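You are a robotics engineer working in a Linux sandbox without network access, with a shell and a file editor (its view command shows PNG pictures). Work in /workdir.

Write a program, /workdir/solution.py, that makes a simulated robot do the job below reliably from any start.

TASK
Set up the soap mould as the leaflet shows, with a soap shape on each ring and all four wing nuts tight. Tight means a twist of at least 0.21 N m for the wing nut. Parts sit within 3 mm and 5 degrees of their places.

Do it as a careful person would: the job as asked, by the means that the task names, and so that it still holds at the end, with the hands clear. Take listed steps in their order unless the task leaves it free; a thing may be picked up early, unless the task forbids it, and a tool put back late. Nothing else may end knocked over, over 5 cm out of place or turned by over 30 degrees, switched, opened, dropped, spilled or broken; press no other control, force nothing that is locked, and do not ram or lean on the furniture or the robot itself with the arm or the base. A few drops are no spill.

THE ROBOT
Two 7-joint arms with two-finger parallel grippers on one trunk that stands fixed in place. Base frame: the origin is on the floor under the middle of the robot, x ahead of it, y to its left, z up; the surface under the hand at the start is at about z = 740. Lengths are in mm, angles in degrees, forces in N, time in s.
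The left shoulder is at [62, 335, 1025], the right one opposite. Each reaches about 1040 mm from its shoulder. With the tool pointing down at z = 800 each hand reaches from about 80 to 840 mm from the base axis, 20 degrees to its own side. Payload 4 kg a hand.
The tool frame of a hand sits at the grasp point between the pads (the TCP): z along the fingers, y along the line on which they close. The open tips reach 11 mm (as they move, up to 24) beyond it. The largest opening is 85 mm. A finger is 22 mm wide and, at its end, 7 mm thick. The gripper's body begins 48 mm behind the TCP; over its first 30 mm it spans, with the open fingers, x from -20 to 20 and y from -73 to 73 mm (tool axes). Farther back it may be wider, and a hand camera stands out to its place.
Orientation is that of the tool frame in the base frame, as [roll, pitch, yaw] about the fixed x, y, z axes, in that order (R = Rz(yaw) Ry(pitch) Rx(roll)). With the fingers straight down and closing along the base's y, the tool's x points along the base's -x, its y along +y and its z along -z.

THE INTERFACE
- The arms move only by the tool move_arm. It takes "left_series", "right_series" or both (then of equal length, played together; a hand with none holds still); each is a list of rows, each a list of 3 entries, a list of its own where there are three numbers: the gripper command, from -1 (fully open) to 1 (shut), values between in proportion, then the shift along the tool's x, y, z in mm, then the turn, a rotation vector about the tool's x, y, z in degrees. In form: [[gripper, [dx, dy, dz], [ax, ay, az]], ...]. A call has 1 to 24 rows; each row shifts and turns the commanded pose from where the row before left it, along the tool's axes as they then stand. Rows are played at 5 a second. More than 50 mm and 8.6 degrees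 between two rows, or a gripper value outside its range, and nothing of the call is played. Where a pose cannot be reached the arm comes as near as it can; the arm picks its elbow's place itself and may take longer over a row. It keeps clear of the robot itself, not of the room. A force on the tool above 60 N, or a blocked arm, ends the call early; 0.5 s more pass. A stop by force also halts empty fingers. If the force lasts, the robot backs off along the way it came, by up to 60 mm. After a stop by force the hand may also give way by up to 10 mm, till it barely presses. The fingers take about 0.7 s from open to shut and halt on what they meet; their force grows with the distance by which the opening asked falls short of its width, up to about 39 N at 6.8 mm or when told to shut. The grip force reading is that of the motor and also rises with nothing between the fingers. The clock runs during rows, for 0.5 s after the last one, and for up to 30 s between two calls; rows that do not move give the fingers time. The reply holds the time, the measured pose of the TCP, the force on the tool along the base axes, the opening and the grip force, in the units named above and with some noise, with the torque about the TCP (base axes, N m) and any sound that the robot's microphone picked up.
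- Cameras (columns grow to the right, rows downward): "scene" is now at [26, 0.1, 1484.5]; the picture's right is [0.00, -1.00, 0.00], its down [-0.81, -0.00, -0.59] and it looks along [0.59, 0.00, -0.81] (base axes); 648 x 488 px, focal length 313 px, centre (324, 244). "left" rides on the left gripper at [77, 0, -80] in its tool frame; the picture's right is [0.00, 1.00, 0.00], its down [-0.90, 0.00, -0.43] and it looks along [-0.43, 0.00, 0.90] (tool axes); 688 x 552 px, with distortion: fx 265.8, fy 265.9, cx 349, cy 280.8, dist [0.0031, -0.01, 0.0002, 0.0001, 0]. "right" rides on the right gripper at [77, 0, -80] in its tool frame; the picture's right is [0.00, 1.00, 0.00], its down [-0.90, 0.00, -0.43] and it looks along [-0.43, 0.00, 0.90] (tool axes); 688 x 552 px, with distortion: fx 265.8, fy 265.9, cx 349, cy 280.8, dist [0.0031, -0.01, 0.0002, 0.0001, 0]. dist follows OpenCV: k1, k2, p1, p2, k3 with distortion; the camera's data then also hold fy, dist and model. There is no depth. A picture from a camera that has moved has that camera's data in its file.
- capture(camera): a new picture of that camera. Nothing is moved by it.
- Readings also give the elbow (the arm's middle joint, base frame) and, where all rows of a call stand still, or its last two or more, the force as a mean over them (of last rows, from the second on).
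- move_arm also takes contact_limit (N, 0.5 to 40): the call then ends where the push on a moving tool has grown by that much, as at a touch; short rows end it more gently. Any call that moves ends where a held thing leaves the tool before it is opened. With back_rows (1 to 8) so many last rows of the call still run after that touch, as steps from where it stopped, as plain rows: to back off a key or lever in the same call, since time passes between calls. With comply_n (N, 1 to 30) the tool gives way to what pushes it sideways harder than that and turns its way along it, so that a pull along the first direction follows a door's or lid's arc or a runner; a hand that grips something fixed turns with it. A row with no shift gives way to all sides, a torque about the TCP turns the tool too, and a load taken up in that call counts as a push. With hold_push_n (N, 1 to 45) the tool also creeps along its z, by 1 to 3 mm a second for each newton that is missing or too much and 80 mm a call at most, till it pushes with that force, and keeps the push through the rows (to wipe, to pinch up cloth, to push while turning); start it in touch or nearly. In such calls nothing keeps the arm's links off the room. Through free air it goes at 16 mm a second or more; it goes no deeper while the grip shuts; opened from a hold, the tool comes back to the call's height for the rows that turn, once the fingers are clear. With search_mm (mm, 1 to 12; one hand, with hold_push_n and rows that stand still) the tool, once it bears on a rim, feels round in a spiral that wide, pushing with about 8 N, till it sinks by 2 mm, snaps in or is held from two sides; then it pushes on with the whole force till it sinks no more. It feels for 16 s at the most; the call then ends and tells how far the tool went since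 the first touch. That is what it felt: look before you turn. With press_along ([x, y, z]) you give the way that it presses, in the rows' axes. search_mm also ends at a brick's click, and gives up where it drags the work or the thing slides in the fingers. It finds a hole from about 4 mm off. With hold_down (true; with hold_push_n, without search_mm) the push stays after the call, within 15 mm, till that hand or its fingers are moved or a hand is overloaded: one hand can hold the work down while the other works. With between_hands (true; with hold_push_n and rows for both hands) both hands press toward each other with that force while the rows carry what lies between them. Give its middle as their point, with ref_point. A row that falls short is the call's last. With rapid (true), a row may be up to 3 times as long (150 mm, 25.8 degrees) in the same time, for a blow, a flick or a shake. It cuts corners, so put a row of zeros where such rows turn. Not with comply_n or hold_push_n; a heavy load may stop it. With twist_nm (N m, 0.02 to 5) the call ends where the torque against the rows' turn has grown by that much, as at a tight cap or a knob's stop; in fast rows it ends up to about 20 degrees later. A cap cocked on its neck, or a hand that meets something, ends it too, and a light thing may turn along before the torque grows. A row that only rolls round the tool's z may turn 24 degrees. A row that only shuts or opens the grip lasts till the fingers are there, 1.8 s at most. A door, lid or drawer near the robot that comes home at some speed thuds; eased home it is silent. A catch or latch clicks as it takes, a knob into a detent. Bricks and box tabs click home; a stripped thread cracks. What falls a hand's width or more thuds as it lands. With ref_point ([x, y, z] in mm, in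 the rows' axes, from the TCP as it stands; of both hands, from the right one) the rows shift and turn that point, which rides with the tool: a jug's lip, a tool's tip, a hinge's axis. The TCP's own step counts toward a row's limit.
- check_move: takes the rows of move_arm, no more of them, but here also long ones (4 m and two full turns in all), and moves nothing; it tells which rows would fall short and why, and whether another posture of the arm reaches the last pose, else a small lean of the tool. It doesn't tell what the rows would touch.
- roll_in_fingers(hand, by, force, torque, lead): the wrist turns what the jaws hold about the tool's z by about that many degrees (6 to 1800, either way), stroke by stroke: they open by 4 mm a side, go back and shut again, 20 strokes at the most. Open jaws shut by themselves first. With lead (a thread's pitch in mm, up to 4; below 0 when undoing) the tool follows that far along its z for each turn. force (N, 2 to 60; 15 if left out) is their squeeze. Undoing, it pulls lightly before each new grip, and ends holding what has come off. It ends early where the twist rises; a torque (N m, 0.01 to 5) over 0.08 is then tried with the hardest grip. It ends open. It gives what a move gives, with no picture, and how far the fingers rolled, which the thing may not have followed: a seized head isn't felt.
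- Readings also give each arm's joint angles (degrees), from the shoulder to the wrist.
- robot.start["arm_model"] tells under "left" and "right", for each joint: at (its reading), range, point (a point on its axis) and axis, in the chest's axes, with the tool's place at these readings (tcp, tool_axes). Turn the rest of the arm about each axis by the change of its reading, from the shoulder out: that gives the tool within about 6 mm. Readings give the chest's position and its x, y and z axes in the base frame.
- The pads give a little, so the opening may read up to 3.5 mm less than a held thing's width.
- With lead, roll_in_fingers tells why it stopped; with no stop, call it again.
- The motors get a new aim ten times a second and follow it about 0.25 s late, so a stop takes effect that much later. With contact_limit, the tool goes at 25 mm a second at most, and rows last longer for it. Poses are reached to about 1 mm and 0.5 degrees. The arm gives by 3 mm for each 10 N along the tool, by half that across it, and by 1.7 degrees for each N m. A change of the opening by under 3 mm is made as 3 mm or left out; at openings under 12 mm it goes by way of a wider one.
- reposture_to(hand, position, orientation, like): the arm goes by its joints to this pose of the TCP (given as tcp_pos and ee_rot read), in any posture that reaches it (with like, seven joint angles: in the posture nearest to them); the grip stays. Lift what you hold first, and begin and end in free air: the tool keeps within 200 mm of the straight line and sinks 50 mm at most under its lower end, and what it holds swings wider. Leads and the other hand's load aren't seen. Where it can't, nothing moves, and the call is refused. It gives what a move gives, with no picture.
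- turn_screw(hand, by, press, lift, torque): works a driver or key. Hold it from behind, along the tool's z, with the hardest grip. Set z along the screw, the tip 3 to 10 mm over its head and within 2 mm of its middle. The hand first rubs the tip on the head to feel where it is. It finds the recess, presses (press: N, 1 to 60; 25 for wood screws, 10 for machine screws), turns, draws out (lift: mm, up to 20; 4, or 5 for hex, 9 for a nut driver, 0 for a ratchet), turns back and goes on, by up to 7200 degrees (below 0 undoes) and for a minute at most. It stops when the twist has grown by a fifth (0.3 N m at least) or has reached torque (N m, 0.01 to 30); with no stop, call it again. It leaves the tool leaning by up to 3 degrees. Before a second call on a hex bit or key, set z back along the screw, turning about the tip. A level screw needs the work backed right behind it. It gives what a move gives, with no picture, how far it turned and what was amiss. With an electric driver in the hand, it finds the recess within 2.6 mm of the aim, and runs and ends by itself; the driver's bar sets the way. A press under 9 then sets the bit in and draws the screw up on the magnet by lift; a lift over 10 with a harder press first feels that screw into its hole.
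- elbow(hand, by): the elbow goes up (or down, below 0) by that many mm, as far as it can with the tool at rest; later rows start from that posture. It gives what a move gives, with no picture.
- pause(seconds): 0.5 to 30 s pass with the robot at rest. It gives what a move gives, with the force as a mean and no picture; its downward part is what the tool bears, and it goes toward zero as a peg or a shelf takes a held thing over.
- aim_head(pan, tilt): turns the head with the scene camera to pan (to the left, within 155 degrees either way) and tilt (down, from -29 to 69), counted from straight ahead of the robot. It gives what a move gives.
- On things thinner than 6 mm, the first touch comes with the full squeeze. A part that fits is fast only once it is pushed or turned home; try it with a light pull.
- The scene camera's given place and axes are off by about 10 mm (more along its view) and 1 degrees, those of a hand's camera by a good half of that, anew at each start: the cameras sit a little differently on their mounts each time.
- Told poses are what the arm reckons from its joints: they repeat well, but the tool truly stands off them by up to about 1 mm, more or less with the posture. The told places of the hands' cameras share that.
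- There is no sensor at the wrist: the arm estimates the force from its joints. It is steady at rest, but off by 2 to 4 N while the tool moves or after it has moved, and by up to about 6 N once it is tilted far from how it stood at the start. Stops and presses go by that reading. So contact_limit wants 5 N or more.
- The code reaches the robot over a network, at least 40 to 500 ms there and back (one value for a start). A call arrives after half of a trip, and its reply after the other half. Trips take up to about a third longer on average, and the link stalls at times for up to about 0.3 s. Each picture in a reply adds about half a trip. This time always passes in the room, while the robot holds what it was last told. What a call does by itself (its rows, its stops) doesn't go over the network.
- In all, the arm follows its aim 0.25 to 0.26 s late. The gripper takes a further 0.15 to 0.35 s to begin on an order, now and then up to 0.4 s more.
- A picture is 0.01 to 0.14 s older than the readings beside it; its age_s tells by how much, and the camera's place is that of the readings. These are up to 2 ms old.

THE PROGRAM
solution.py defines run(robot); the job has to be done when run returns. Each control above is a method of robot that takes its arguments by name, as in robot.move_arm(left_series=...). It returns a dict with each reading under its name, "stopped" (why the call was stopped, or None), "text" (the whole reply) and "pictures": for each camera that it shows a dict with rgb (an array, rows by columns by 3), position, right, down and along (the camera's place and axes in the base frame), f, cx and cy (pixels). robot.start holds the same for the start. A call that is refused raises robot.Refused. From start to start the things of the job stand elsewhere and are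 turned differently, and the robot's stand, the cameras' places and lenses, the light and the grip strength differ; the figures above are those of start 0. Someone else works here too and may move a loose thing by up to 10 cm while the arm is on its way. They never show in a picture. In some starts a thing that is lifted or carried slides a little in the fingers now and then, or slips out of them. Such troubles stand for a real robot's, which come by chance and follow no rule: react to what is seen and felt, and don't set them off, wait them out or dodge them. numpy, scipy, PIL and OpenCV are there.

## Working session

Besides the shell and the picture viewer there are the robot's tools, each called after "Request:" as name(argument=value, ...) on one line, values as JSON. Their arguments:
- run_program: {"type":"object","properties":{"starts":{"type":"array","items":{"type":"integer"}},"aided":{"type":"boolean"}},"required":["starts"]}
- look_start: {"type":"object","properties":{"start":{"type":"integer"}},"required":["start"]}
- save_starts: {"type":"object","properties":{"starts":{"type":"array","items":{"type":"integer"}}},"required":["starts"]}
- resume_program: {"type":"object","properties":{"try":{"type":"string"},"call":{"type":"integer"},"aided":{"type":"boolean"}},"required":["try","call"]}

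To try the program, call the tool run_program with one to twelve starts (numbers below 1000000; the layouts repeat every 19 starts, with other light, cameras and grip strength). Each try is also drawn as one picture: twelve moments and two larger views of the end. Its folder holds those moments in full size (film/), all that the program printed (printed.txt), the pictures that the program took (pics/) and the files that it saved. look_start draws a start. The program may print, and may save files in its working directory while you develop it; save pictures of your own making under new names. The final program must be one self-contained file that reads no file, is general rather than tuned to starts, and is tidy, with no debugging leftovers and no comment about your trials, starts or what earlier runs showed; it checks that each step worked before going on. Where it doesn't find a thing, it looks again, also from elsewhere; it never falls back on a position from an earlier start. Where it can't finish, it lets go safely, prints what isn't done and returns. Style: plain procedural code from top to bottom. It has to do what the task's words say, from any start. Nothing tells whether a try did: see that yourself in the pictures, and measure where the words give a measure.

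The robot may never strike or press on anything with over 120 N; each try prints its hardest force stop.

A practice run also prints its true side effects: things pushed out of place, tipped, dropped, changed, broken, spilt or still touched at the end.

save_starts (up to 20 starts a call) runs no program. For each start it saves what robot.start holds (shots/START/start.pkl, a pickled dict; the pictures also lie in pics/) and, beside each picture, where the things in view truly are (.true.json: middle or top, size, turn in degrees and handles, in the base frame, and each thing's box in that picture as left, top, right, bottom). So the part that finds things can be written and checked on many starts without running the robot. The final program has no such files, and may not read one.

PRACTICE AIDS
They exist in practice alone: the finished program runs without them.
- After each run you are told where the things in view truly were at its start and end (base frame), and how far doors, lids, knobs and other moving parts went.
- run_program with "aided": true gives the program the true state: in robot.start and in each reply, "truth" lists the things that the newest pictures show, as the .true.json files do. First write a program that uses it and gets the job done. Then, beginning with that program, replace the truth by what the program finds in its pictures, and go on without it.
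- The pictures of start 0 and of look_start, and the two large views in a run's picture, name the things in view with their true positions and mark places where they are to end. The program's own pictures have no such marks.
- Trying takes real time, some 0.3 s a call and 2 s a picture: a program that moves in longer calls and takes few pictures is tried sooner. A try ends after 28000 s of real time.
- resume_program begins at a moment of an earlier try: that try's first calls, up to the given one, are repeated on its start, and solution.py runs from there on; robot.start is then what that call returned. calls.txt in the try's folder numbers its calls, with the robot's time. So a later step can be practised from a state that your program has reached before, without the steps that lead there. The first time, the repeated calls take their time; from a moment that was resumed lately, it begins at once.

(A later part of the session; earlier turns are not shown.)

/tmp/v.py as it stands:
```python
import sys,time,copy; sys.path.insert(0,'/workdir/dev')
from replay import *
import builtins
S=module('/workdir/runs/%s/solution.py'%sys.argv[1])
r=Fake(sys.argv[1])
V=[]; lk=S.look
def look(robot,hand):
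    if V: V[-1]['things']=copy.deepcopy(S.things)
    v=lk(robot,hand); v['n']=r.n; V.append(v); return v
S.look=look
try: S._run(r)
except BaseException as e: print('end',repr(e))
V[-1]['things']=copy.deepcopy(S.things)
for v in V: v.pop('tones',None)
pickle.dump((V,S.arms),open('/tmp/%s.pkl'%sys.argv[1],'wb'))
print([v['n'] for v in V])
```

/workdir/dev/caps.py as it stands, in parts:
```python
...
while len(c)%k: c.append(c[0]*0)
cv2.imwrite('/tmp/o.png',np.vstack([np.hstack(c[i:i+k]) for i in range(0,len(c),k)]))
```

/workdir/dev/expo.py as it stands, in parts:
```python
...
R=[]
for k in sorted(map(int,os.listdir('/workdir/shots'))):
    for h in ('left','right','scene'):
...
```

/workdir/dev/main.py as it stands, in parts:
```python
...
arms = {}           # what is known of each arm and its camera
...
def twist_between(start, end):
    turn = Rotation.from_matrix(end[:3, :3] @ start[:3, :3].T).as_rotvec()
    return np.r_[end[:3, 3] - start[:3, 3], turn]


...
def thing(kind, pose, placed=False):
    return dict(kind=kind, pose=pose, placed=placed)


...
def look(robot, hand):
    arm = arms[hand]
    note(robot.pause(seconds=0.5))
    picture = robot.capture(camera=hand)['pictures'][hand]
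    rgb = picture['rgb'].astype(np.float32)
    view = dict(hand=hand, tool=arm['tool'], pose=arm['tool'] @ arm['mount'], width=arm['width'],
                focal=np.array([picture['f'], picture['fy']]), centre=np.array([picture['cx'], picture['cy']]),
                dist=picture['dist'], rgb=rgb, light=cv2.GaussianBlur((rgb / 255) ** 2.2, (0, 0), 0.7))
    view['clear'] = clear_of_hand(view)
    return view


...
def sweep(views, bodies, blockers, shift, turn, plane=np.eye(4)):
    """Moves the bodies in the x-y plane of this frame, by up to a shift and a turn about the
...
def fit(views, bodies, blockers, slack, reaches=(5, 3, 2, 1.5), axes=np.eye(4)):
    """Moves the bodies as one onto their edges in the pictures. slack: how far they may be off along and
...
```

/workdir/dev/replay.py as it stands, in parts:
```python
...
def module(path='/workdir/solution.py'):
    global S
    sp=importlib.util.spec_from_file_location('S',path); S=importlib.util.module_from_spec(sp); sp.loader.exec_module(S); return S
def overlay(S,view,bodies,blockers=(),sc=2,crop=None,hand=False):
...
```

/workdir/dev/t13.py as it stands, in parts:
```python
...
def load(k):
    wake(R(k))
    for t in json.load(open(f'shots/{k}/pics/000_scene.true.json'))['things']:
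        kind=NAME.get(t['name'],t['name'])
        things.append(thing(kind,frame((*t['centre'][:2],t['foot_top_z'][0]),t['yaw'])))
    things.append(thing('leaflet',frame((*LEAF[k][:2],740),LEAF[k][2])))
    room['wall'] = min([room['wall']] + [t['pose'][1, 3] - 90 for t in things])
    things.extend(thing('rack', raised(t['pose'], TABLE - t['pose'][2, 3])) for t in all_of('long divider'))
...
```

Request:
run_program(starts=[0,1,3,4,5,7,9,10,14,18], aided=true)

```text
start 0: the program ran to its end; ended at 1993 s after 1007 calls; force stops 0; side effects: none; picture: runs/024_start0/film.png
truly, at the start (base frame, mm): mould base middle [543.0, -50.0, 781.0], turned -90.0 degrees; long divider middle [444.0, -313.0, 768.0], turned -85.0 degrees; long wall middle [390.0, 49.0, 760.0], turned -85.0 degrees; end wall middle [478.0, -310.0, 768.0], turned -85.0 degrees; cross divider middle [380.0, -318.0, 768.0], turned -85.0 degrees; clamp bar middle [507.0, 260.0, 746.0], turned -90.0 degrees; long wall middle [452.0, 263.0, 760.0], turned 87.0 degrees; end wall middle [516.0, -307.0, 768.0], turned -85.0 degrees; cross divider middle [412.0, -316.0, 768.0], turned -85.0 degrees; clamp bar middle [609.0, 235.0, 746.0], turned 90.0 degrees; soap heart middle [486.0, -482.0, 752.0], turned -69.0 degrees; soap star middle [799.0, -412.0, 752.0], turned 163.0 degrees; soap flower middle [792.0, -272.0, 752.0], turned 72.0 degrees; soap flower middle [586.0, -252.0, 752.0], turned 10.0 degrees; soap star middle [644.0, -432.0, 752.0], turned -32.0 degrees; soap heart middle [698.0, -145.0, 752.0], turned 91.0 degrees
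truly, at the end (base frame, mm): mould base middle [541.0, -50.0, 781.0], turned -90.0 degrees; long divider middle [541.0, -50.0, 778.0], turned -90.0 degrees; long wall middle [450.0, -50.0, 778.0], turned -90.0 degrees; end wall middle [541.0, -147.0, 778.0], turned 0.0 degrees; cross divider middle [541.0, -81.0, 778.0], turned 0.0 degrees; clamp bar middle [540.0, -162.0, 804.0], turned 179.0 degrees; long wall middle [631.0, -51.0, 778.0], turned 90.0 degrees; end wall middle [541.0, 47.0, 778.0], turned 180.0 degrees; cross divider middle [541.0, -19.0, 778.0], turned 0.0 degrees; clamp bar middle [541.0, 62.0, 804.0], turned 180.0 degrees; soap heart middle [501.0, 12.0, 770.0], turned -91.0 degrees; soap star middle [584.0, -52.0, 770.0], turned -126.0 degrees; soap flower middle [582.0, 10.0, 770.0], turned 90.0 degrees; soap flower middle [499.0, -113.0, 770.0], turned -31.0 degrees; soap star middle [500.0, -51.0, 770.0], turned -161.0 degrees; soap heart middle [582.0, -113.0, 770.0], turned 90.0 degrees
heart right 130 RELAY
Done: the mould is set up and its nuts are tight.

start 1: the program ran to its end; ended at 1022 s after 607 calls; force stops 0; side effects: none; picture: runs/024_start1/film.png
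truly, at the start (base frame, mm): mould base middle [539.0, 49.0, 781.0], turned -89.0 degrees; long divider middle [441.0, -206.0, 768.0], turned -91.0 degrees; long wall middle [398.0, 409.0, 760.0], turned -91.0 degrees; end wall middle [475.0, -206.0, 768.0], turned -91.0 degrees; cross divider middle [377.0, -205.0, 768.0], turned -91.0 degrees; clamp bar middle [507.0, 360.0, 746.0], turned -90.0 degrees; long wall middle [443.0, 474.0, 760.0], turned -86.0 degrees; end wall middle [513.0, -206.0, 768.0], turned -91.0 degrees; cross divider middle [409.0, -205.0, 768.0], turned -91.0 degrees; clamp bar middle [608.0, 349.0, 746.0], turned 89.0 degrees; soap heart middle [698.0, -291.0, 752.0], turned -24.0 degrees; soap star middle [622.0, -145.0, 752.0], turned 102.0 degrees; soap flower middle [781.0, -351.0, 752.0], turned -66.0 degrees; soap flower middle [669.0, -228.0, 752.0], turned -9.0 degrees; soap star middle [593.0, -275.0, 752.0], turned -88.0 degrees; soap heart middle [456.0, -342.0, 752.0], turned -144.0 degrees
truly, at the end (base frame, mm): mould base middle [539.0, 49.0, 781.0], turned -89.0 degrees; long divider middle [540.0, 48.0, 778.0], turned -88.0 degrees; long wall middle [630.0, 51.0, 778.0], turned 91.0 degrees; end wall middle [542.0, -49.0, 778.0], turned 2.0 degrees; cross divider middle [541.0, 18.0, 778.0], turned 2.0 degrees; clamp bar middle [507.0, 360.0, 746.0], turned -90.0 degrees; long wall middle [449.0, 46.0, 778.0], turned -88.0 degrees; end wall middle [537.0, 145.0, 778.0], turned -178.0 degrees; cross divider middle [539.0, 80.0, 778.0], turned 2.0 degrees; clamp bar middle [608.0, 349.0, 746.0], turned 89.0 degrees; soap heart middle [583.0, -11.0, 770.0], turned 92.0 degrees; soap star middle [622.0, -145.0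, 752.0], turned 102.0 degrees; soap flower middle [781.0, -351.0, 752.0], turned -66.0 degrees; soap flower middle [669.0, -228.0, 752.0], turned -9.0 degrees; soap star middle [593.0, -275.0, 752.0], turned -88.0 degrees; soap heart middle [498.0, 109.0, 770.0], turned -88.0 degrees
Trying again: the heart has not stayed in its place.
Trying again: the heart is not where it was.
Trying again: the heart has not stayed in its place.
Trying again: the heart is not where it was.
Trying again: the heart is not where it was.
Trying again: no heart is within reach.
Trying again: the heart has not stayed in its place.
Trying again: the heart has not stayed in its place.
Trying again: the heart is not where it was.
Giving up: a heart cannot be set.
Not done: 2 x clamp bar to set, 1 x heart to set, 2 x flower to set, 2 x star to set, 4 x wing nut to set, 4 x wing nut to tighten.

start 3: the program ran to its end; ended at 84 s after 52 calls; force stops 0; side effects: none; picture: runs/024_start3/film.png
truly, at the start (base frame, mm): mould base middle [466.0, 51.0, 781.0], turned 1.0 degrees; long divider middle [361.0, -228.0, 768.0], turned -90.0 degrees; long wall middle [272.0, 144.0, 760.0], turned -84.0 degrees; end wall middle [395.0, -228.0, 768.0], turned -90.0 degrees; cross divider middle [297.0, -228.0, 768.0], turned -90.0 degrees; clamp bar middle [415.0, 350.0, 746.0], turned -95.0 degrees; long wall middle [343.0, 397.0, 760.0], turned 97.0 degrees; end wall middle [433.0, -228.0, 768.0], turned -90.0 degrees; cross divider middle [329.0, -228.0, 768.0], turned -90.0 degrees; clamp bar middle [509.0, 341.0, 746.0], turned -67.0 degrees; soap heart middle [387.0, -368.0, 752.0], turned -14.0 degrees; soap star middle [535.0, -247.0, 752.0], turned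 -29.0 degrees; soap flower middle [627.0, -306.0, 752.0], turned -71.0 degrees; soap flower middle [568.0, -160.0, 752.0], turned 89.0 degrees; soap star middle [569.0, -105.0, 752.0], turned -79.0 degrees; soap heart middle [515.0, -133.0, 752.0], turned 70.0 degrees
truly, at the end (base frame, mm): mould base middle [466.0, 51.0, 781.0], turned 1.0 degrees; long divider middle [361.0, -228.0, 768.0], turned -90.0 degrees; long wall middle [272.0, 144.0, 760.0], turned -84.0 degrees; end wall middle [395.0, -228.0, 768.0], turned -90.0 degrees; cross divider middle [297.0, -228.0, 768.0], turned -90.0 degrees; clamp bar middle [415.0, 350.0, 746.0], turned -95.0 degrees; long wall middle [343.0, 397.0, 760.0], turned 97.0 degrees; end wall middle [433.0, -228.0, 768.0], turned -90.0 degrees; cross divider middle [329.0, -228.0, 768.0], turned -90.0 degrees; clamp bar middle [509.0, 341.0, 746.0], turned -67.0 degrees; soap heart middle [387.0, -368.0, 752.0], turned -14.0 degrees; soap star middle [535.0, -247.0, 752.0], turned -29.0 degrees; soap flower middle [627.0, -306.0, 752.0], turned -71.0 degrees; soap flower middle [568.0, -160.0, 752.0], turned 89.0 degrees; soap star middle [569.0, -105.0, 752.0], turned -79.0 degrees; soap heart middle [515.0, -133.0, 752.0], turned 70.0 degrees
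Giving up: the right camera cannot be calibrated.
Not done: 2 x long wall to set, 2 x clamp bar to set, 2 x end wall to set, 1 x long divider to set, 2 x cross divider to set, 2 x heart to set, 2 x fl

start 4: the program ran to its end; ended at 86 s after 48 calls; force stops 0; side effects: none; picture: runs/024_start4/film.png
truly, at the start (base frame, mm): mould base middle [545.0, 120.0, 781.0], turned -90.0 degrees; long divider middle [438.0, -216.0, 768.0], turned -96.0 degrees; long wall middle [394.0, 436.0, 760.0], turned -84.0 degrees; end wall middle [472.0, -219.0, 768.0], turned -96.0 degrees; cross divider middle [374.0, -209.0, 768.0], turned -96.0 degrees; clamp bar middle [595.0, 455.0, 746.0], turned -17.0 degrees; long wall middle [445.0, 425.0, 760.0], turned 90.0 degrees; end wall middle [645.0, -66.0, 760.0], turned 178.0 degrees; cross divider middle [406.0, -212.0, 768.0], turned -96.0 degrees; clamp bar middle [606.0, 618.0, 746.0], turned 15.0 degrees; soap heart middle [458.0, -65.0, 752.0], turned 169.0 degrees; soap star middle [724.0, -253.0, 752.0], turned 5.0 degrees; soap flower middle [384.0, 95.0, 752.0], turned 121.0 degrees; soap flower middle [834.0, -163.0, 752.0], turned 12.0 degrees; soap star middle [734.0, -189.0, 752.0], turned -91.0 degrees; soap heart middle [640.0, -203.0, 752.0], turned 78.0 degrees
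truly, at the end (base frame, mm): mould base middle [545.0, 120.0, 781.0], turned -90.0 degrees; long divider middle [438.0, -216.0, 768.0], turned -96.0 degrees; long wall middle [394.0, 436.0, 760.0], turned -84.0 degrees; end wall middle [472.0, -219.0, 768.0], turned -96.0 degrees; cross divider middle [374.0, -209.0, 768.0], turned -96.0 degrees; clamp bar middle [595.0, 455.0, 746.0], turned -17.0 degrees; long wall middle [445.0, 425.0, 760.0], turned 90.0 degrees; end wall middle [645.0, -66.0, 760.0], turned 178.0 degrees; cross divider middle [406.0, -212.0, 768.0], turned -96.0 degrees; clamp bar middle [606.0, 618.0, 746.0], turned 15.0 degrees; soap heart middle [458.0, -65.0, 752.0], turned 169.0 degrees; soap star middle [724.0, -253.0, 752.0], turned 5.0 degrees; soap flower middle [384.0, 95.0, 752.0], turned 121.0 degrees; soap flower middle [834.0, -163.0, 752.0], turned 12.0 degrees; soap star middle [734.0, -189.0, 752.0], turned -91.0 degrees; soap heart middle [640.0, -203.0, 752.0], turned 78.0 degrees
      SHORT right [610. 154. 912.] [593. 139. 908.] [ 38.8  74.3 -18.    2.2  12.7 103.6  92.3]
Giving up: the hand was unable to reach its goal.
Not done: 2 x long wall to set, 2 x clamp bar to set, 2 x end wall to set, 1 x long divider to set, 2 x cross divider to set, 2 x heart to set, 2 x fl

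start 5: the program ran to its end; ended at 2526 s after 1288 calls; force stops 0; side effects: none; picture: runs/024_start5/film.png
truly, at the start (base frame, mm): mould base middle [390.0, 58.0, 781.0], turned -2.0 degrees; long divider middle [321.0, -162.0, 768.0], turned -98.0 degrees; long wall middle [230.0, 379.0, 760.0], turned -88.0 degrees; end wall middle [355.0, -166.0, 768.0], turned -98.0 degrees; cross divider middle [257.0, -153.0, 768.0], turned -98.0 degrees; clamp bar middle [370.0, 435.0, 746.0], turned -89.0 degrees; long wall middle [292.0, 418.0, 760.0], turned 84.0 degrees; end wall middle [392.0, -171.0, 768.0], turned -98.0 degrees; cross divider middle [289.0, -157.0, 768.0], turned -98.0 degrees; clamp bar middle [477.0, 318.0, 746.0], turned -120.0 degrees; soap heart middle [646.0, -192.0, 752.0], turned 24.0 degrees; soap star middle [433.0, -339.0, 752.0], turned 108.0 degrees; soap flower middle [506.0, -110.0, 752.0], turned -150.0 degrees; soap flower middle [553.0, -321.0, 752.0], turned -148.0 degrees; soap star middle [475.0, -252.0, 752.0], turned -158.0 degrees; soap heart middle [212.0, -14.0, 752.0], turned 66.0 degrees
truly, at the end (base frame, mm): mould base middle [391.0, 58.0, 781.0], turned -2.0 degrees; long divider middle [391.0, 60.0, 778.0], turned -1.0 degrees; long wall middle [389.0, -31.0, 778.0], turned -2.0 degrees; end wall middle [488.0, 57.0, 778.0], turned 88.0 degrees; cross divider middle [258.0, -153.0, 768.0], turned -98.0 degrees; clamp bar middle [370.0, 435.0, 746.0], turned -89.0 degrees; long wall middle [394.0, 149.0, 778.0], turned 178.0 degrees; end wall middle [294.0, 62.0, 778.0], turned -92.0 degrees; cross divider middle [289.0, -165.0, 768.0], turned -98.0 degrees; clamp bar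 middle [477.0, 318.0, 746.0], turned -120.0 degrees; soap heart middle [646.0, -192.0, 752.0], turned 24.0 degrees; soap star middle [433.0, -339.0, 752.0], turned 108.0 degrees; soap flower middle [506.0, -110.0, 752.0], turned -150.0 degrees; soap flower middle [553.0, -321.0, 752.0], turned -148.0 degrees; soap star middle [475.0, -252.0, 752.0], turned -158.0 degrees; soap heart middle [212.0, -14.0, 752.0], turned 66.0 degrees
Trying again: the end wall does not go home.
Trying again: the cross divider does not go home.
Trying again: the cross divider does not go home.
Trying again: the cross divider does not go home.
Trying again: the cross divider does not go home.
Trying again: the cross divider does not go home.
Trying again: the cross divider does not go home.
Trying again: the cross divider does not go home.
Trying again: the cross divider does not go home.
Giving up: a cross divider cannot be set.
Not done: 2 x clamp bar to set, 2 x cross divider to set, 2 x heart to set, 2 x flower to set, 2 x star to set, 4 x wing nut to set, 4 x wing nut to t

start 7: the program ran to its end; ended at 79 s after 38 calls; force stops 0; side effects: none; picture: runs/024_start7/film.png
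truly, at the start (base frame, mm): mould base middle [418.0, 81.0, 781.0], turned -173.0 degrees; long divider middle [363.0, -184.0, 768.0], turned -124.0 degrees; long wall middle [266.0, 395.0, 760.0], turned -92.0 degrees; end wall middle [391.0, -202.0, 768.0], turned -124.0 degrees; cross divider middle [310.0, -148.0, 768.0], turned -124.0 degrees; clamp bar middle [390.0, 379.0, 746.0], turned -92.0 degrees; long wall middle [331.0, 416.0, 760.0], turned 96.0 degrees; end wall middle [423.0, -224.0, 768.0], turned -124.0 degrees; cross divider middle [336.0, -166.0, 768.0], turned -124.0 degrees; clamp bar middle [477.0, 336.0, 746.0], turned -98.0 degrees; soap heart middle [572.0, -102.0, 752.0], turned -22.0 degrees; soap star middle [390.0, -354.0, 752.0], turned 106.0 degrees; soap flower middle [606.0, 183.0, 752.0], turned 162.0 degrees; soap flower middle [518.0, -287.0, 752.0], turned 105.0 degrees; soap star middle [577.0, -380.0, 752.0], turned 157.0 degrees; soap heart middle [573.0, -230.0, 752.0], turned 172.0 degrees
truly, at the end (base frame, mm): mould base middle [418.0, 81.0, 781.0], turned -173.0 degrees; long divider middle [363.0, -184.0, 768.0], turned -124.0 degrees; long wall middle [266.0, 395.0, 760.0], turned -92.0 degrees; end wall middle [391.0, -202.0, 768.0], turned -124.0 degrees; cross divider middle [310.0, -148.0, 768.0], turned -124.0 degrees; clamp bar middle [390.0, 379.0, 746.0], turned -92.0 degrees; long wall middle [331.0, 416.0, 760.0], turned 96.0 degrees; end wall middle [423.0, -224.0, 768.0], turned -124.0 degrees; cross divider middle [336.0, -166.0, 768.0], turned -124.0 degrees; clamp bar middle [477.0, 336.0, 746.0], turned -98.0 degrees; soap heart middle [572.0, -102.0, 752.0], turned -22.0 degrees; soap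 star middle [390.0, -354.0, 752.0], turned 106.0 degrees; soap flower middle [606.0, 183.0, 752.0], turned 162.0 degrees; soap flower middle [518.0, -287.0, 752.0], turned 105.0 degrees; soap star middle [577.0, -380.0, 752.0], turned 157.0 degrees; soap heart middle [573.0, -230.0, 752.0], turned 172.0 degrees
Giving up: the left camera cannot be calibrated.
Not done: 2 x long wall to set, 2 x clamp bar to set, 2 x end wall to set, 1 x long divider to set, 2 x cross divider to set, 2 x heart to set, 2 x fl

start 9: the program ran to its end; ended at 59 s after 23 calls; force stops 0; side effects: none; picture: runs/024_start9/film.png
truly, at the start (base frame, mm): mould base middle [467.0, -75.0, 781.0], turned 8.0 degrees; long divider middle [489.0, -348.0, 768.0], turned -99.0 degrees; long wall middle [327.0, 196.0, 760.0], turned -86.0 degrees; end wall middle [523.0, -354.0, 768.0], turned -99.0 degrees; cross divider middle [426.0, -338.0, 768.0], turned -99.0 degrees; clamp bar middle [457.0, 210.0, 746.0], turned -90.0 degrees; long wall middle [398.0, 207.0, 760.0], turned 87.0 degrees; end wall middle [560.0, -360.0, 768.0], turned -99.0 degrees; cross divider middle [458.0, -343.0, 768.0], turned -99.0 degrees; clamp bar middle [609.0, 333.0, 746.0], turned -1.0 degrees; soap heart middle [557.0, -536.0, 752.0], turned 2.0 degrees; soap star middle [652.0, -177.0, 752.0], turned -62.0 degrees; soap flower middle [657.0, -110.0, 752.0], turned -123.0 degrees; soap flower middle [651.0, -385.0, 752.0], turned -128.0 degrees; soap star middle [621.0, -494.0, 752.0], turned -124.0 degrees; soap heart middle [622.0, -561.0, 752.0], turned 18.0 degrees
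truly, at the end (base frame, mm): mould base middle [467.0, -75.0, 781.0], turned 8.0 degrees; long divider middle [489.0, -348.0, 768.0], turned -99.0 degrees; long wall middle [327.0, 196.0, 760.0], turned -86.0 degrees; end wall middle [523.0, -354.0, 768.0], turned -99.0 degrees; cross divider middle [426.0, -338.0, 768.0], turned -99.0 degrees; clamp bar middle [457.0, 210.0, 746.0], turned -90.0 degrees; long wall middle [398.0, 207.0, 760.0], turned 87.0 degrees; end wall middle [560.0, -360.0, 768.0], turned -99.0 degrees; cross divider middle [458.0, -343.0, 768.0], turned -99.0 degrees; clamp bar middle [609.0, 333.0, 746.0], turned -1.0 degrees; soap heart middle [557.0, -536.0, 752.0], turned 2.0 degrees; soap star middle [652.0, -177.0, 752.0], turned -62.0 degrees; soap flower middle [657.0, -110.0, 752.0], turned -123.0 degrees; soap flower middle [651.0, -385.0, 752.0], turned -128.0 degrees; soap star middle [621.0, -494.0, 752.0], turned -124.0 degrees; soap heart middle [622.0, -561.0, 752.0], turned 18.0 degrees
Giving up: the mould base is not to be seen.
Not done: 2 x long wall to set, 2 x clamp bar to set, 2 x end wall to set, 1 x long divider to set, 2 x cross divider to set, 2 x heart to set, 2 x fl

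start 10: the program ran to its end; ended at 1499 s after 788 calls; force stops 0; side effects: none; picture: runs/024_start10/film.png
truly, at the start (base frame, mm): mould base middle [525.0, -34.0, 781.0], turned -91.0 degrees; long divider middle [397.0, -286.0, 768.0], turned -86.0 degrees; long wall middle [334.0, 303.0, 760.0], turned -91.0 degrees; end wall middle [431.0, -283.0, 768.0], turned -86.0 degrees; cross divider middle [333.0, -291.0, 768.0], turned -86.0 degrees; clamp bar middle [455.0, 294.0, 746.0], turned 97.0 degrees; long wall middle [390.0, 276.0, 760.0], turned 88.0 degrees; end wall middle [468.0, -280.0, 768.0], turned -86.0 degrees; cross divider middle [365.0, -288.0, 768.0], turned -86.0 degrees; clamp bar middle [524.0, 254.0, 746.0], turned -86.0 degrees; soap heart middle [613.0, -424.0, 752.0], turned 121.0 degrees; soap star middle [357.0, -462.0, 752.0], turned 162.0 degrees; soap flower middle [739.0, -410.0, 752.0], turned 97.0 degrees; soap flower middle [531.0, -261.0, 752.0], turned -154.0 degrees; soap star middle [461.0, -419.0, 752.0], turned 50.0 degrees; soap heart middle [543.0, -366.0, 752.0], turned -87.0 degrees
truly, at the end (base frame, mm): mould base middle [525.0, -35.0, 781.0], turned -92.0 degrees; long divider middle [525.0, -35.0, 778.0], turned -91.0 degrees; long wall middle [435.0, -31.0, 778.0], turned -92.0 degrees; end wall middle [523.0, -131.0, 778.0], turned -2.0 degrees; cross divider middle [524.0, -65.0, 778.0], turned -2.0 degrees; clamp bar middle [521.0, -146.0, 804.0], turned 178.0 degrees; long wall middle [615.0, -38.0, 778.0], turned 88.0 degrees; end wall middle [527.0, 63.0, 778.0], turned 178.0 degrees; cross divider middle [526.0, -3.0, 778.0], turned -2.0 degrees; clamp bar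 middle [528.0, 77.0, 804.0], turned -2.0 degrees; soap heart middle [565.0, -98.0, 770.0], turned 89.0 degrees; soap star middle [566.0, -36.0, 770.0], turned 16.0 degrees; soap flower middle [568.0, 26.0, 770.0], turned -92.0 degrees; soap flower middle [483.0, -95.0, 770.0], turned 148.0 degrees; soap star middle [485.0, -33.0, 770.0], turned -91.0 degrees; soap heart middle [487.0, 29.0, 770.0], turned -92.0 degrees
Trying again: the heart is not where it was.
Trying again: no wing nut is within reach.
Trying again: no wing nut is within reach.
Trying again: no wing nut is within reach.
Trying again: no wing nut is within reach.
Trying again: no wing nut is within reach.
Trying again: no wing nut is within reach.
Trying again: no wing nut is within reach.
Trying again: no wing nut is within reach.
Giving up: a wing nut cannot be set.
Not done: 1 x wing nut to set, 4 x wing nut to tighten.

start 14: the program ran to its end; ended at 1165 s after 668 calls; force stops 0; side effects: none; picture: runs/024_start14/film.png
truly, at the start (base frame, mm): mould base middle [411.0, 106.0, 781.0], turned -86.0 degrees; long divider middle [293.0, -171.0, 768.0], turned -82.0 degrees; long wall middle [214.0, 435.0, 760.0], turned -91.0 degrees; end wall middle [327.0, -167.0, 768.0], turned -82.0 degrees; cross divider middle [230.0, -180.0, 768.0], turned -82.0 degrees; clamp bar middle [360.0, 371.0, 746.0], turned 85.0 degrees; long wall middle [378.0, 596.0, 760.0], turned -23.0 degrees; end wall middle [364.0, -161.0, 768.0], turned -82.0 degrees; cross divider middle [261.0, -176.0, 768.0], turned -82.0 degrees; clamp bar middle [484.0, 369.0, 746.0], turned 89.0 degrees; soap heart middle [544.0, -215.0, 752.0], turned 22.0 degrees; soap star middle [463.0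, -295.0, 752.0], turned 25.0 degrees; soap flower middle [633.0, -122.0, 752.0], turned 67.0 degrees; soap flower middle [583.0, 77.0, 752.0], turned -120.0 degrees; soap star middle [541.0, -104.0, 752.0], turned -69.0 degrees; soap heart middle [245.0, 17.0, 752.0], turned 138.0 degrees
truly, at the end (base frame, mm): mould base middle [411.0, 106.0, 781.0], turned -86.0 degrees; long divider middle [293.0, -171.0, 768.0], turned -82.0 degrees; long wall middle [321.0, 101.0, 778.0], turned -86.0 degrees; end wall middle [404.0, 204.0, 778.0], turned -176.0 degrees; cross divider middle [230.0, -180.0, 768.0], turned -82.0 degrees; clamp bar middle [360.0, 371.0, 746.0], turned 85.0 degrees; long wall middle [501.0, 113.0, 778.0], turned 94.0 degrees; end wall middle [380.0, -76.0, 760.0], turned -24.0 degrees; cross divider middle [261.0, -176.0, 768.0], turned -82.0 degrees; clamp bar middle [484.0, 369.0, 746.0], turned 89.0 degrees; soap heart middle [544.0, -215.0, 752.0], turned 22.0 degrees; soap star middle [463.0, -295.0, 752.0], turned 25.0 degrees; soap flower middle [633.0, -122.0, 752.0], turned 67.0 degrees; soap flower middle [583.0, 77.0, 752.0], turned -120.0 degrees; soap star middle [541.0, -104.0, 752.0], turned -69.0 degrees; soap heart middle [245.0, 17.0, 752.0], turned 138.0 degrees
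Trying again: the hand was stopped in row 17 (right hand): the held thing left the tool; the commanded pose is now the measured one.
Trying again: the end wall is not where it was.
Trying again: no end wall is within reach.
Trying again: the end wall is not where it was.
Trying again: the end wall is not where it was.
Trying again: the end wall is not where it was.
Trying again: no end wall is within reach.
Trying again: no end wall is within reach.
Trying again: no end wall is within reach.
Trying again: no end wall is within reach.
Giving up: a end wall cannot be set.
Not done: 2 x clamp bar to set, 1 x end wall to set, 1 x long divider to set, 2 x cross divider to set, 2 x heart to set, 2 x flower to set, 2 x star

start 18: the program ran to its end; ended at 1404 s after 914 calls; force stops 0; side effects: none; picture: runs/024_start18/film.png
truly, at the start (base frame, mm): mould base middle [595.0, -30.0, 781.0], turned -90.0 degrees; long divider middle [484.0, -365.0, 768.0], turned -88.0 degrees; long wall middle [432.0, 169.0, 760.0], turned -84.0 degrees; end wall middle [738.0, -348.0, 760.0], turned 96.0 degrees; cross divider middle [420.0, -368.0, 768.0], turned -88.0 degrees; clamp bar middle [645.0, 222.0, 746.0], turned -80.0 degrees; long wall middle [507.0, 356.0, 760.0], turned -88.0 degrees; end wall middle [449.0, -140.0, 760.0], turned -93.0 degrees; cross divider middle [452.0, -366.0, 768.0], turned -88.0 degrees; clamp bar middle [759.0, 468.0, 746.0], turned 25.0 degrees; soap heart middle [758.0, -81.0, 752.0], turned -121.0 degrees; soap star middle [560.0, -221.0, 752.0], turned -88.0 degrees; soap flower middle [764.0, -12.0, 752.0], turned -134.0 degrees; soap flower middle [625.0, -295.0, 752.0], turned 70.0 degrees; soap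 star middle [508.0, -503.0, 752.0], turned 111.0 degrees; soap heart middle [643.0, -369.0, 752.0], turned 10.0 degrees
truly, at the end (base frame, mm): mould base middle [595.0, -30.0, 781.0], turned -90.0 degrees; long divider middle [595.0, -30.0, 778.0], turned -90.0 degrees; long wall middle [685.0, -30.0, 778.0], turned 90.0 degrees; end wall middle [595.0, 67.0, 778.0], turned -180.0 degrees; cross divider middle [595.0, -62.0, 778.0], turned 0.0 degrees; clamp bar middle [595.0, 82.0, 804.0], turned 0.0 degrees; long wall middle [505.0, -30.0, 778.0], turned -90.0 degrees; end wall middle [595.0, -127.0, 778.0], turned 0.0 degrees; cross divider middle [595.0, 1.0, 778.0], turned 0.0 degrees; clamp bar middle [596.0, -142.0, 804.0], turned 0.0 degrees; soap heart middle [554.0, 31.0, 770.0], turned -90.0 degrees; soap star middle [553.0, -32.0, 770.0], turned 126.0 degrees; soap flower middle [636.0, 33.0, 770.0], turned -30.0 degrees; soap flower middle [553.0, -92.0, 770.0], turned -149.0 degrees; soap star middle [636.0, -29.0, 770.0], turned 161.0 degrees; soap heart middle [636.0, -92.0, 770.0], turned 91.0 degrees
end wall right 93 RELAY
heart right 126 RELAY
Trying again: the star has not stayed in its place.
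Trying again: the star is not where it was.
Trying again: the star has not stayed in its place.
Trying again: the star is not where it was.
      SHORT left [791. 153. 859.] [699.  -9. 913.] [ 24.1  74.1 -19.5   2.2  11.  101.2  77.4]
Trying again: no wing nut is within reach.
Trying again: no wing nut is within reach.
Trying again: no wing nut is within reach.
Trying again: no wing nut is within reach.
Trying again: no wing nut is within reach.
Trying again: no wing nut is within reach.
Trying again: no wing nut is within reach.
Trying again: no wing nut is within reach.
Giving up: a wing nut cannot be set.
Not done: 1 x wing nut to set, 4 x wing nut to tighten.
```

```bash
cd /workdir; for s in 3 7 9; do python3 /tmp/v.py 024_start$s 2>&1 | tail -4 | cut -c1-200; done; cat > /tmp/m.py <<'E'
import sys; sys.path.insert(0,'/workdir/dev')
from replay import *
S=module()
ims=[]
for a in sys.argv[1:]:
    run,ns=a.split(':')
    V,A=pickle.load(open('/tmp/%s.pkl'%run,'rb')); S.arms.update(A)
    for n in ns.split(','):
        v=V[int(n)] if int(n)<0 else [v for v in V if v['n']==int(n)][0]
        im=overlay(S,v,[t for t in v['things'] if t['kind'] not in ('leaflet','rack')],sc=1)
        cv2.putText(im,run+' '+str(v['n']),(5,20),0,0.6,(0,255,255),2); ims.append(cv2.resize(im,(480,385),interpolation=cv2.INTER_AREA))
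while len(ims)%4: ims.append(ims[0]*0)
cv2.imwrite('/tmp/o.png',np.vstack([np.hstack(ims[i:i+4]) for i in range(0,len(ims),4)]))
E
python3 /tmp/m.py 024_start3:-4,-3,-2,-1 024_start7:-4,-3,-2,-1 024_start9:-6,-5,-4,-2
```

```text
left camera calibrated to 0.26 mm
Giving up: the right camera cannot be calibrated.
Not done: 2 x long wall to set, 2 x clamp bar to set, 2 x end wall to set, 1 x long divider to set, 2 x cross divider to set, 2 x heart to set, 2 x flower to set, 2 x star to set, 4 x wing nut to set,
[7, 10, 13, 16, 19, 22, 27, 32, 35, 38, 41, 44, 47, 50]
Giving up: the left camera cannot be calibrated.
Not done: 2 x long wall to set, 2 x clamp bar to set, 2 x end wall to set, 1 x long divider to set, 2 x cross divider to set, 2 x heart to set, 2 x flower to set, 2 x star to set, 4 x wing nut to set,
[7, 10, 13, 16, 19, 22, 25, 28, 31, 36]
Giving up: the mould base is not to be seen.
Not done: 2 x long wall to set, 2 x clamp bar to set, 2 x end wall to set, 1 x long divider to set, 2 x cross divider to set, 2 x heart to set, 2 x flower to set, 2 x star to set, 4 x wing nut to set,
[7, 10, 13, 16, 19, 22]
```

View /tmp/o.png

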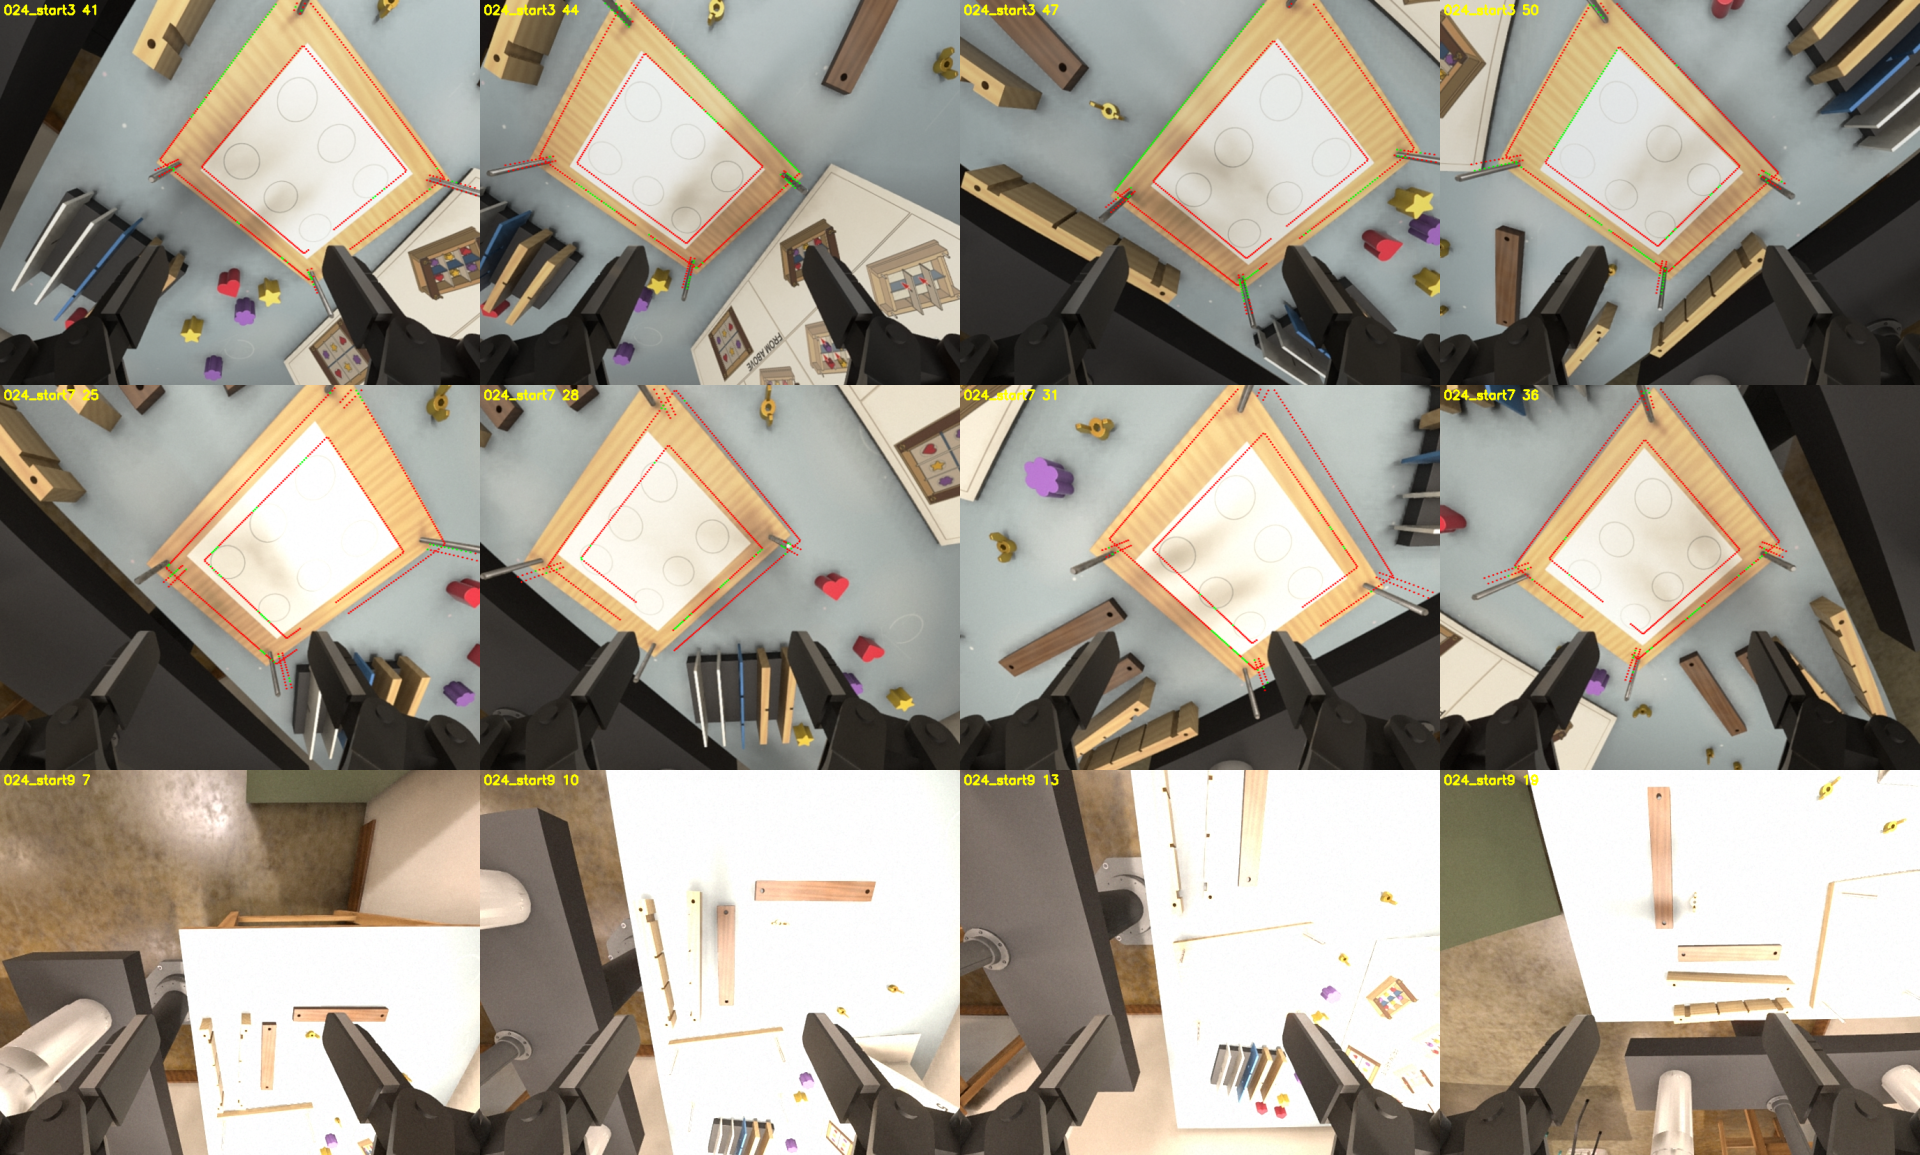

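```bash
cd /workdir; cat dev/expo.py; cat > /tmp/e.py <<'E'
import sys; sys.path.insert(0,'/workdir/dev')
from replay import *
ims=[]
for s in sorted(map(int,os.listdir('/workdir/shots'))):
    st=pickle.load(open(f'/workdir/shots/{s}/start.pkl','rb'))
    im=np.vstack([cv2.resize(st['pictures'][h]['rgb'][...,::-1],(146,117),interpolation=cv2.INTER_AREA) for h in ('left','right')])
    cv2.putText(im,'%d/%d'%(s,s%19),(2,14),0,0.5,(0,0,255),2); ims.append(im)
cv2.imwrite('/tmp/o.png',np.vstack([np.hstack(ims[i:i+13]) for i in range(0,39,13)]))
E
python3 /tmp/e.py; cat > /tmp/c.py <<'E'
import sys; sys.path.insert(0,'/workdir/dev')
from replay import *
S=module()
for run in ('024_start3','024_start7'):
    V,A=pickle.load(open('/tmp/%s.pkl'%run,'rb')); S.arms.update(A)
    for v in V[-4:]:
        b=[t for t in v['things'] if t['kind']=='base'][0]
        body=S.thing('base',b['pose']); S.sweep([v],[body],[],16,2); p=body['pose']
        s=S.fit([v],[body],[],(10,10,10,3,3,3),(8,5,3,2,1.5))
        t1=S.twist_between(b['pose'],body['pose'])
        s2=S.fit([v],[body],[],(10,10,10,3,3,3),(12,8,8,5,3,2,1.5))
        t2=S.twist_between(b['pose'],body['pose'])
        print(run,v['n'],S.twist_between(b['pose'],p)[:2],round(s,2),t1[:3],np.degrees(t1[3:]),round(s2,2),t2[:3],np.degrees(t2[3:]))
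E
python3 /tmp/c.py
```

```text
import cv2,glob,numpy as np,os,sys
R=[]
for k in sorted(map(int,os.listdir('/workdir/shots'))):
    for h in ('left','right','scene'):
        f=f'/workdir/shots/{k}/pics/000_{h}.png'
        im=cv2.imread(f); g=im.mean(2)
        gg=g.astype(np.float32); lap=cv2.Laplacian(gg,cv2.CV_32F)
        R.append((np.percentile(g,70),k,h,100*(g>250).mean(),np.median(np.abs(lap)),np.percentile(np.abs(cv2.Sobel(cv2.GaussianBlur(gg,(0,0),0.5),cv2.CV_32F,1,0)),99.8),im.reshape(-1,3).mean(0)/g.mean(),f))
H=[r for r in R if r[2]!='scene']
H.sort()
print(' '.join('%d%s:%d/%d%%'%(r[1],r[2][0],r[0],r[3]) for r in H))
S=sorted(r for r in R if r[2]=='scene'); print(' '.join('%d:%d/%d%%'%(r[1],r[0],r[3]) for r in S))
pick=H[:2]+H[-3:]+sorted(H,key=lambda r:r[4])[-2:]+sorted(H,key=lambda r:r[5]/r[0])[:1]+sorted(H,key=lambda r:r[6][0]-r[6][2])[::len(H)-1]+S[:1]+S[-1:]
ims=[]
for r in pick:
    im=cv2.resize(cv2.imread(r[-1]),(400,320),interpolation=cv2.INTER_AREA); cv2.putText(im,'%d %s'%r[1:3],(5,20),0,.6,(0,255,0),2); ims.append(im)
cv2.imwrite('/workdir/dev/g.png',np.vstack([np.hstack(ims[i:i+4]) for i in (0,4,8)]))
024_start3 41 [ 1.6 -4.8] 0.58 [ 1.57 -1.25  6.64] [-1.45  0.77 -0.1 ] 0.99 [ 1.83 -0.27  9.55] [-0.73  0.49 -0.04]
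024_start3 44 [4.8 0. ] 0.52 [ 4.24 -0.59  1.18] [-0.23 -2.4   0.12] 0.99 [ 1.44 -0.75 11.73] [-0.82  0.53 -0.06]
024_start3 47 [ 3.2 -1.6] 0.49 [ 1.76 -1.11  1.97] [ 0.96 -1.19  0.14] 0.98 [-1.16 -1.69  9.75] [ 0.64  0.7  -0.02]
024_start3 50 [-9.6  1.6] 0.52 [-8.15  2.58  2.08] [0.34 1.92 0.07] 0.98 [-5.22  3.18 11.52] [ 0.83 -0.63  0.05]
024_start7 25 [-1.6  9.6] 0.37 [-3.35 11.04  2.31] [-0.41 -0.39  0.41] 0.99 [-8.51 16.85 11.32] [-0.18  0.43  0.1 ]
024_start7 28 [-8.  14.4] 0.56 [-7.98 16.01  6.14] [ 0.52 -1.24  0.14] 0.97 [-8.91 17.3  12.  ] [-0.04  0.51  0.04]
024_start7 31 [-6.4 14.4] 0.36 [-5.26 15.34  0.06] [-1.23  0.55 -0.03] 0.4 [-3.64 17.17  5.01] [-0.54 -0.33  0.22]
024_start7 36 [ 3.2 14.4] 0.46 [ 3.6  12.54  3.67] [-1.21  1.43  0.55] 0.98 [ 5.47  8.86 11.93] [ 0.02 -0.72  0.1 ]
```

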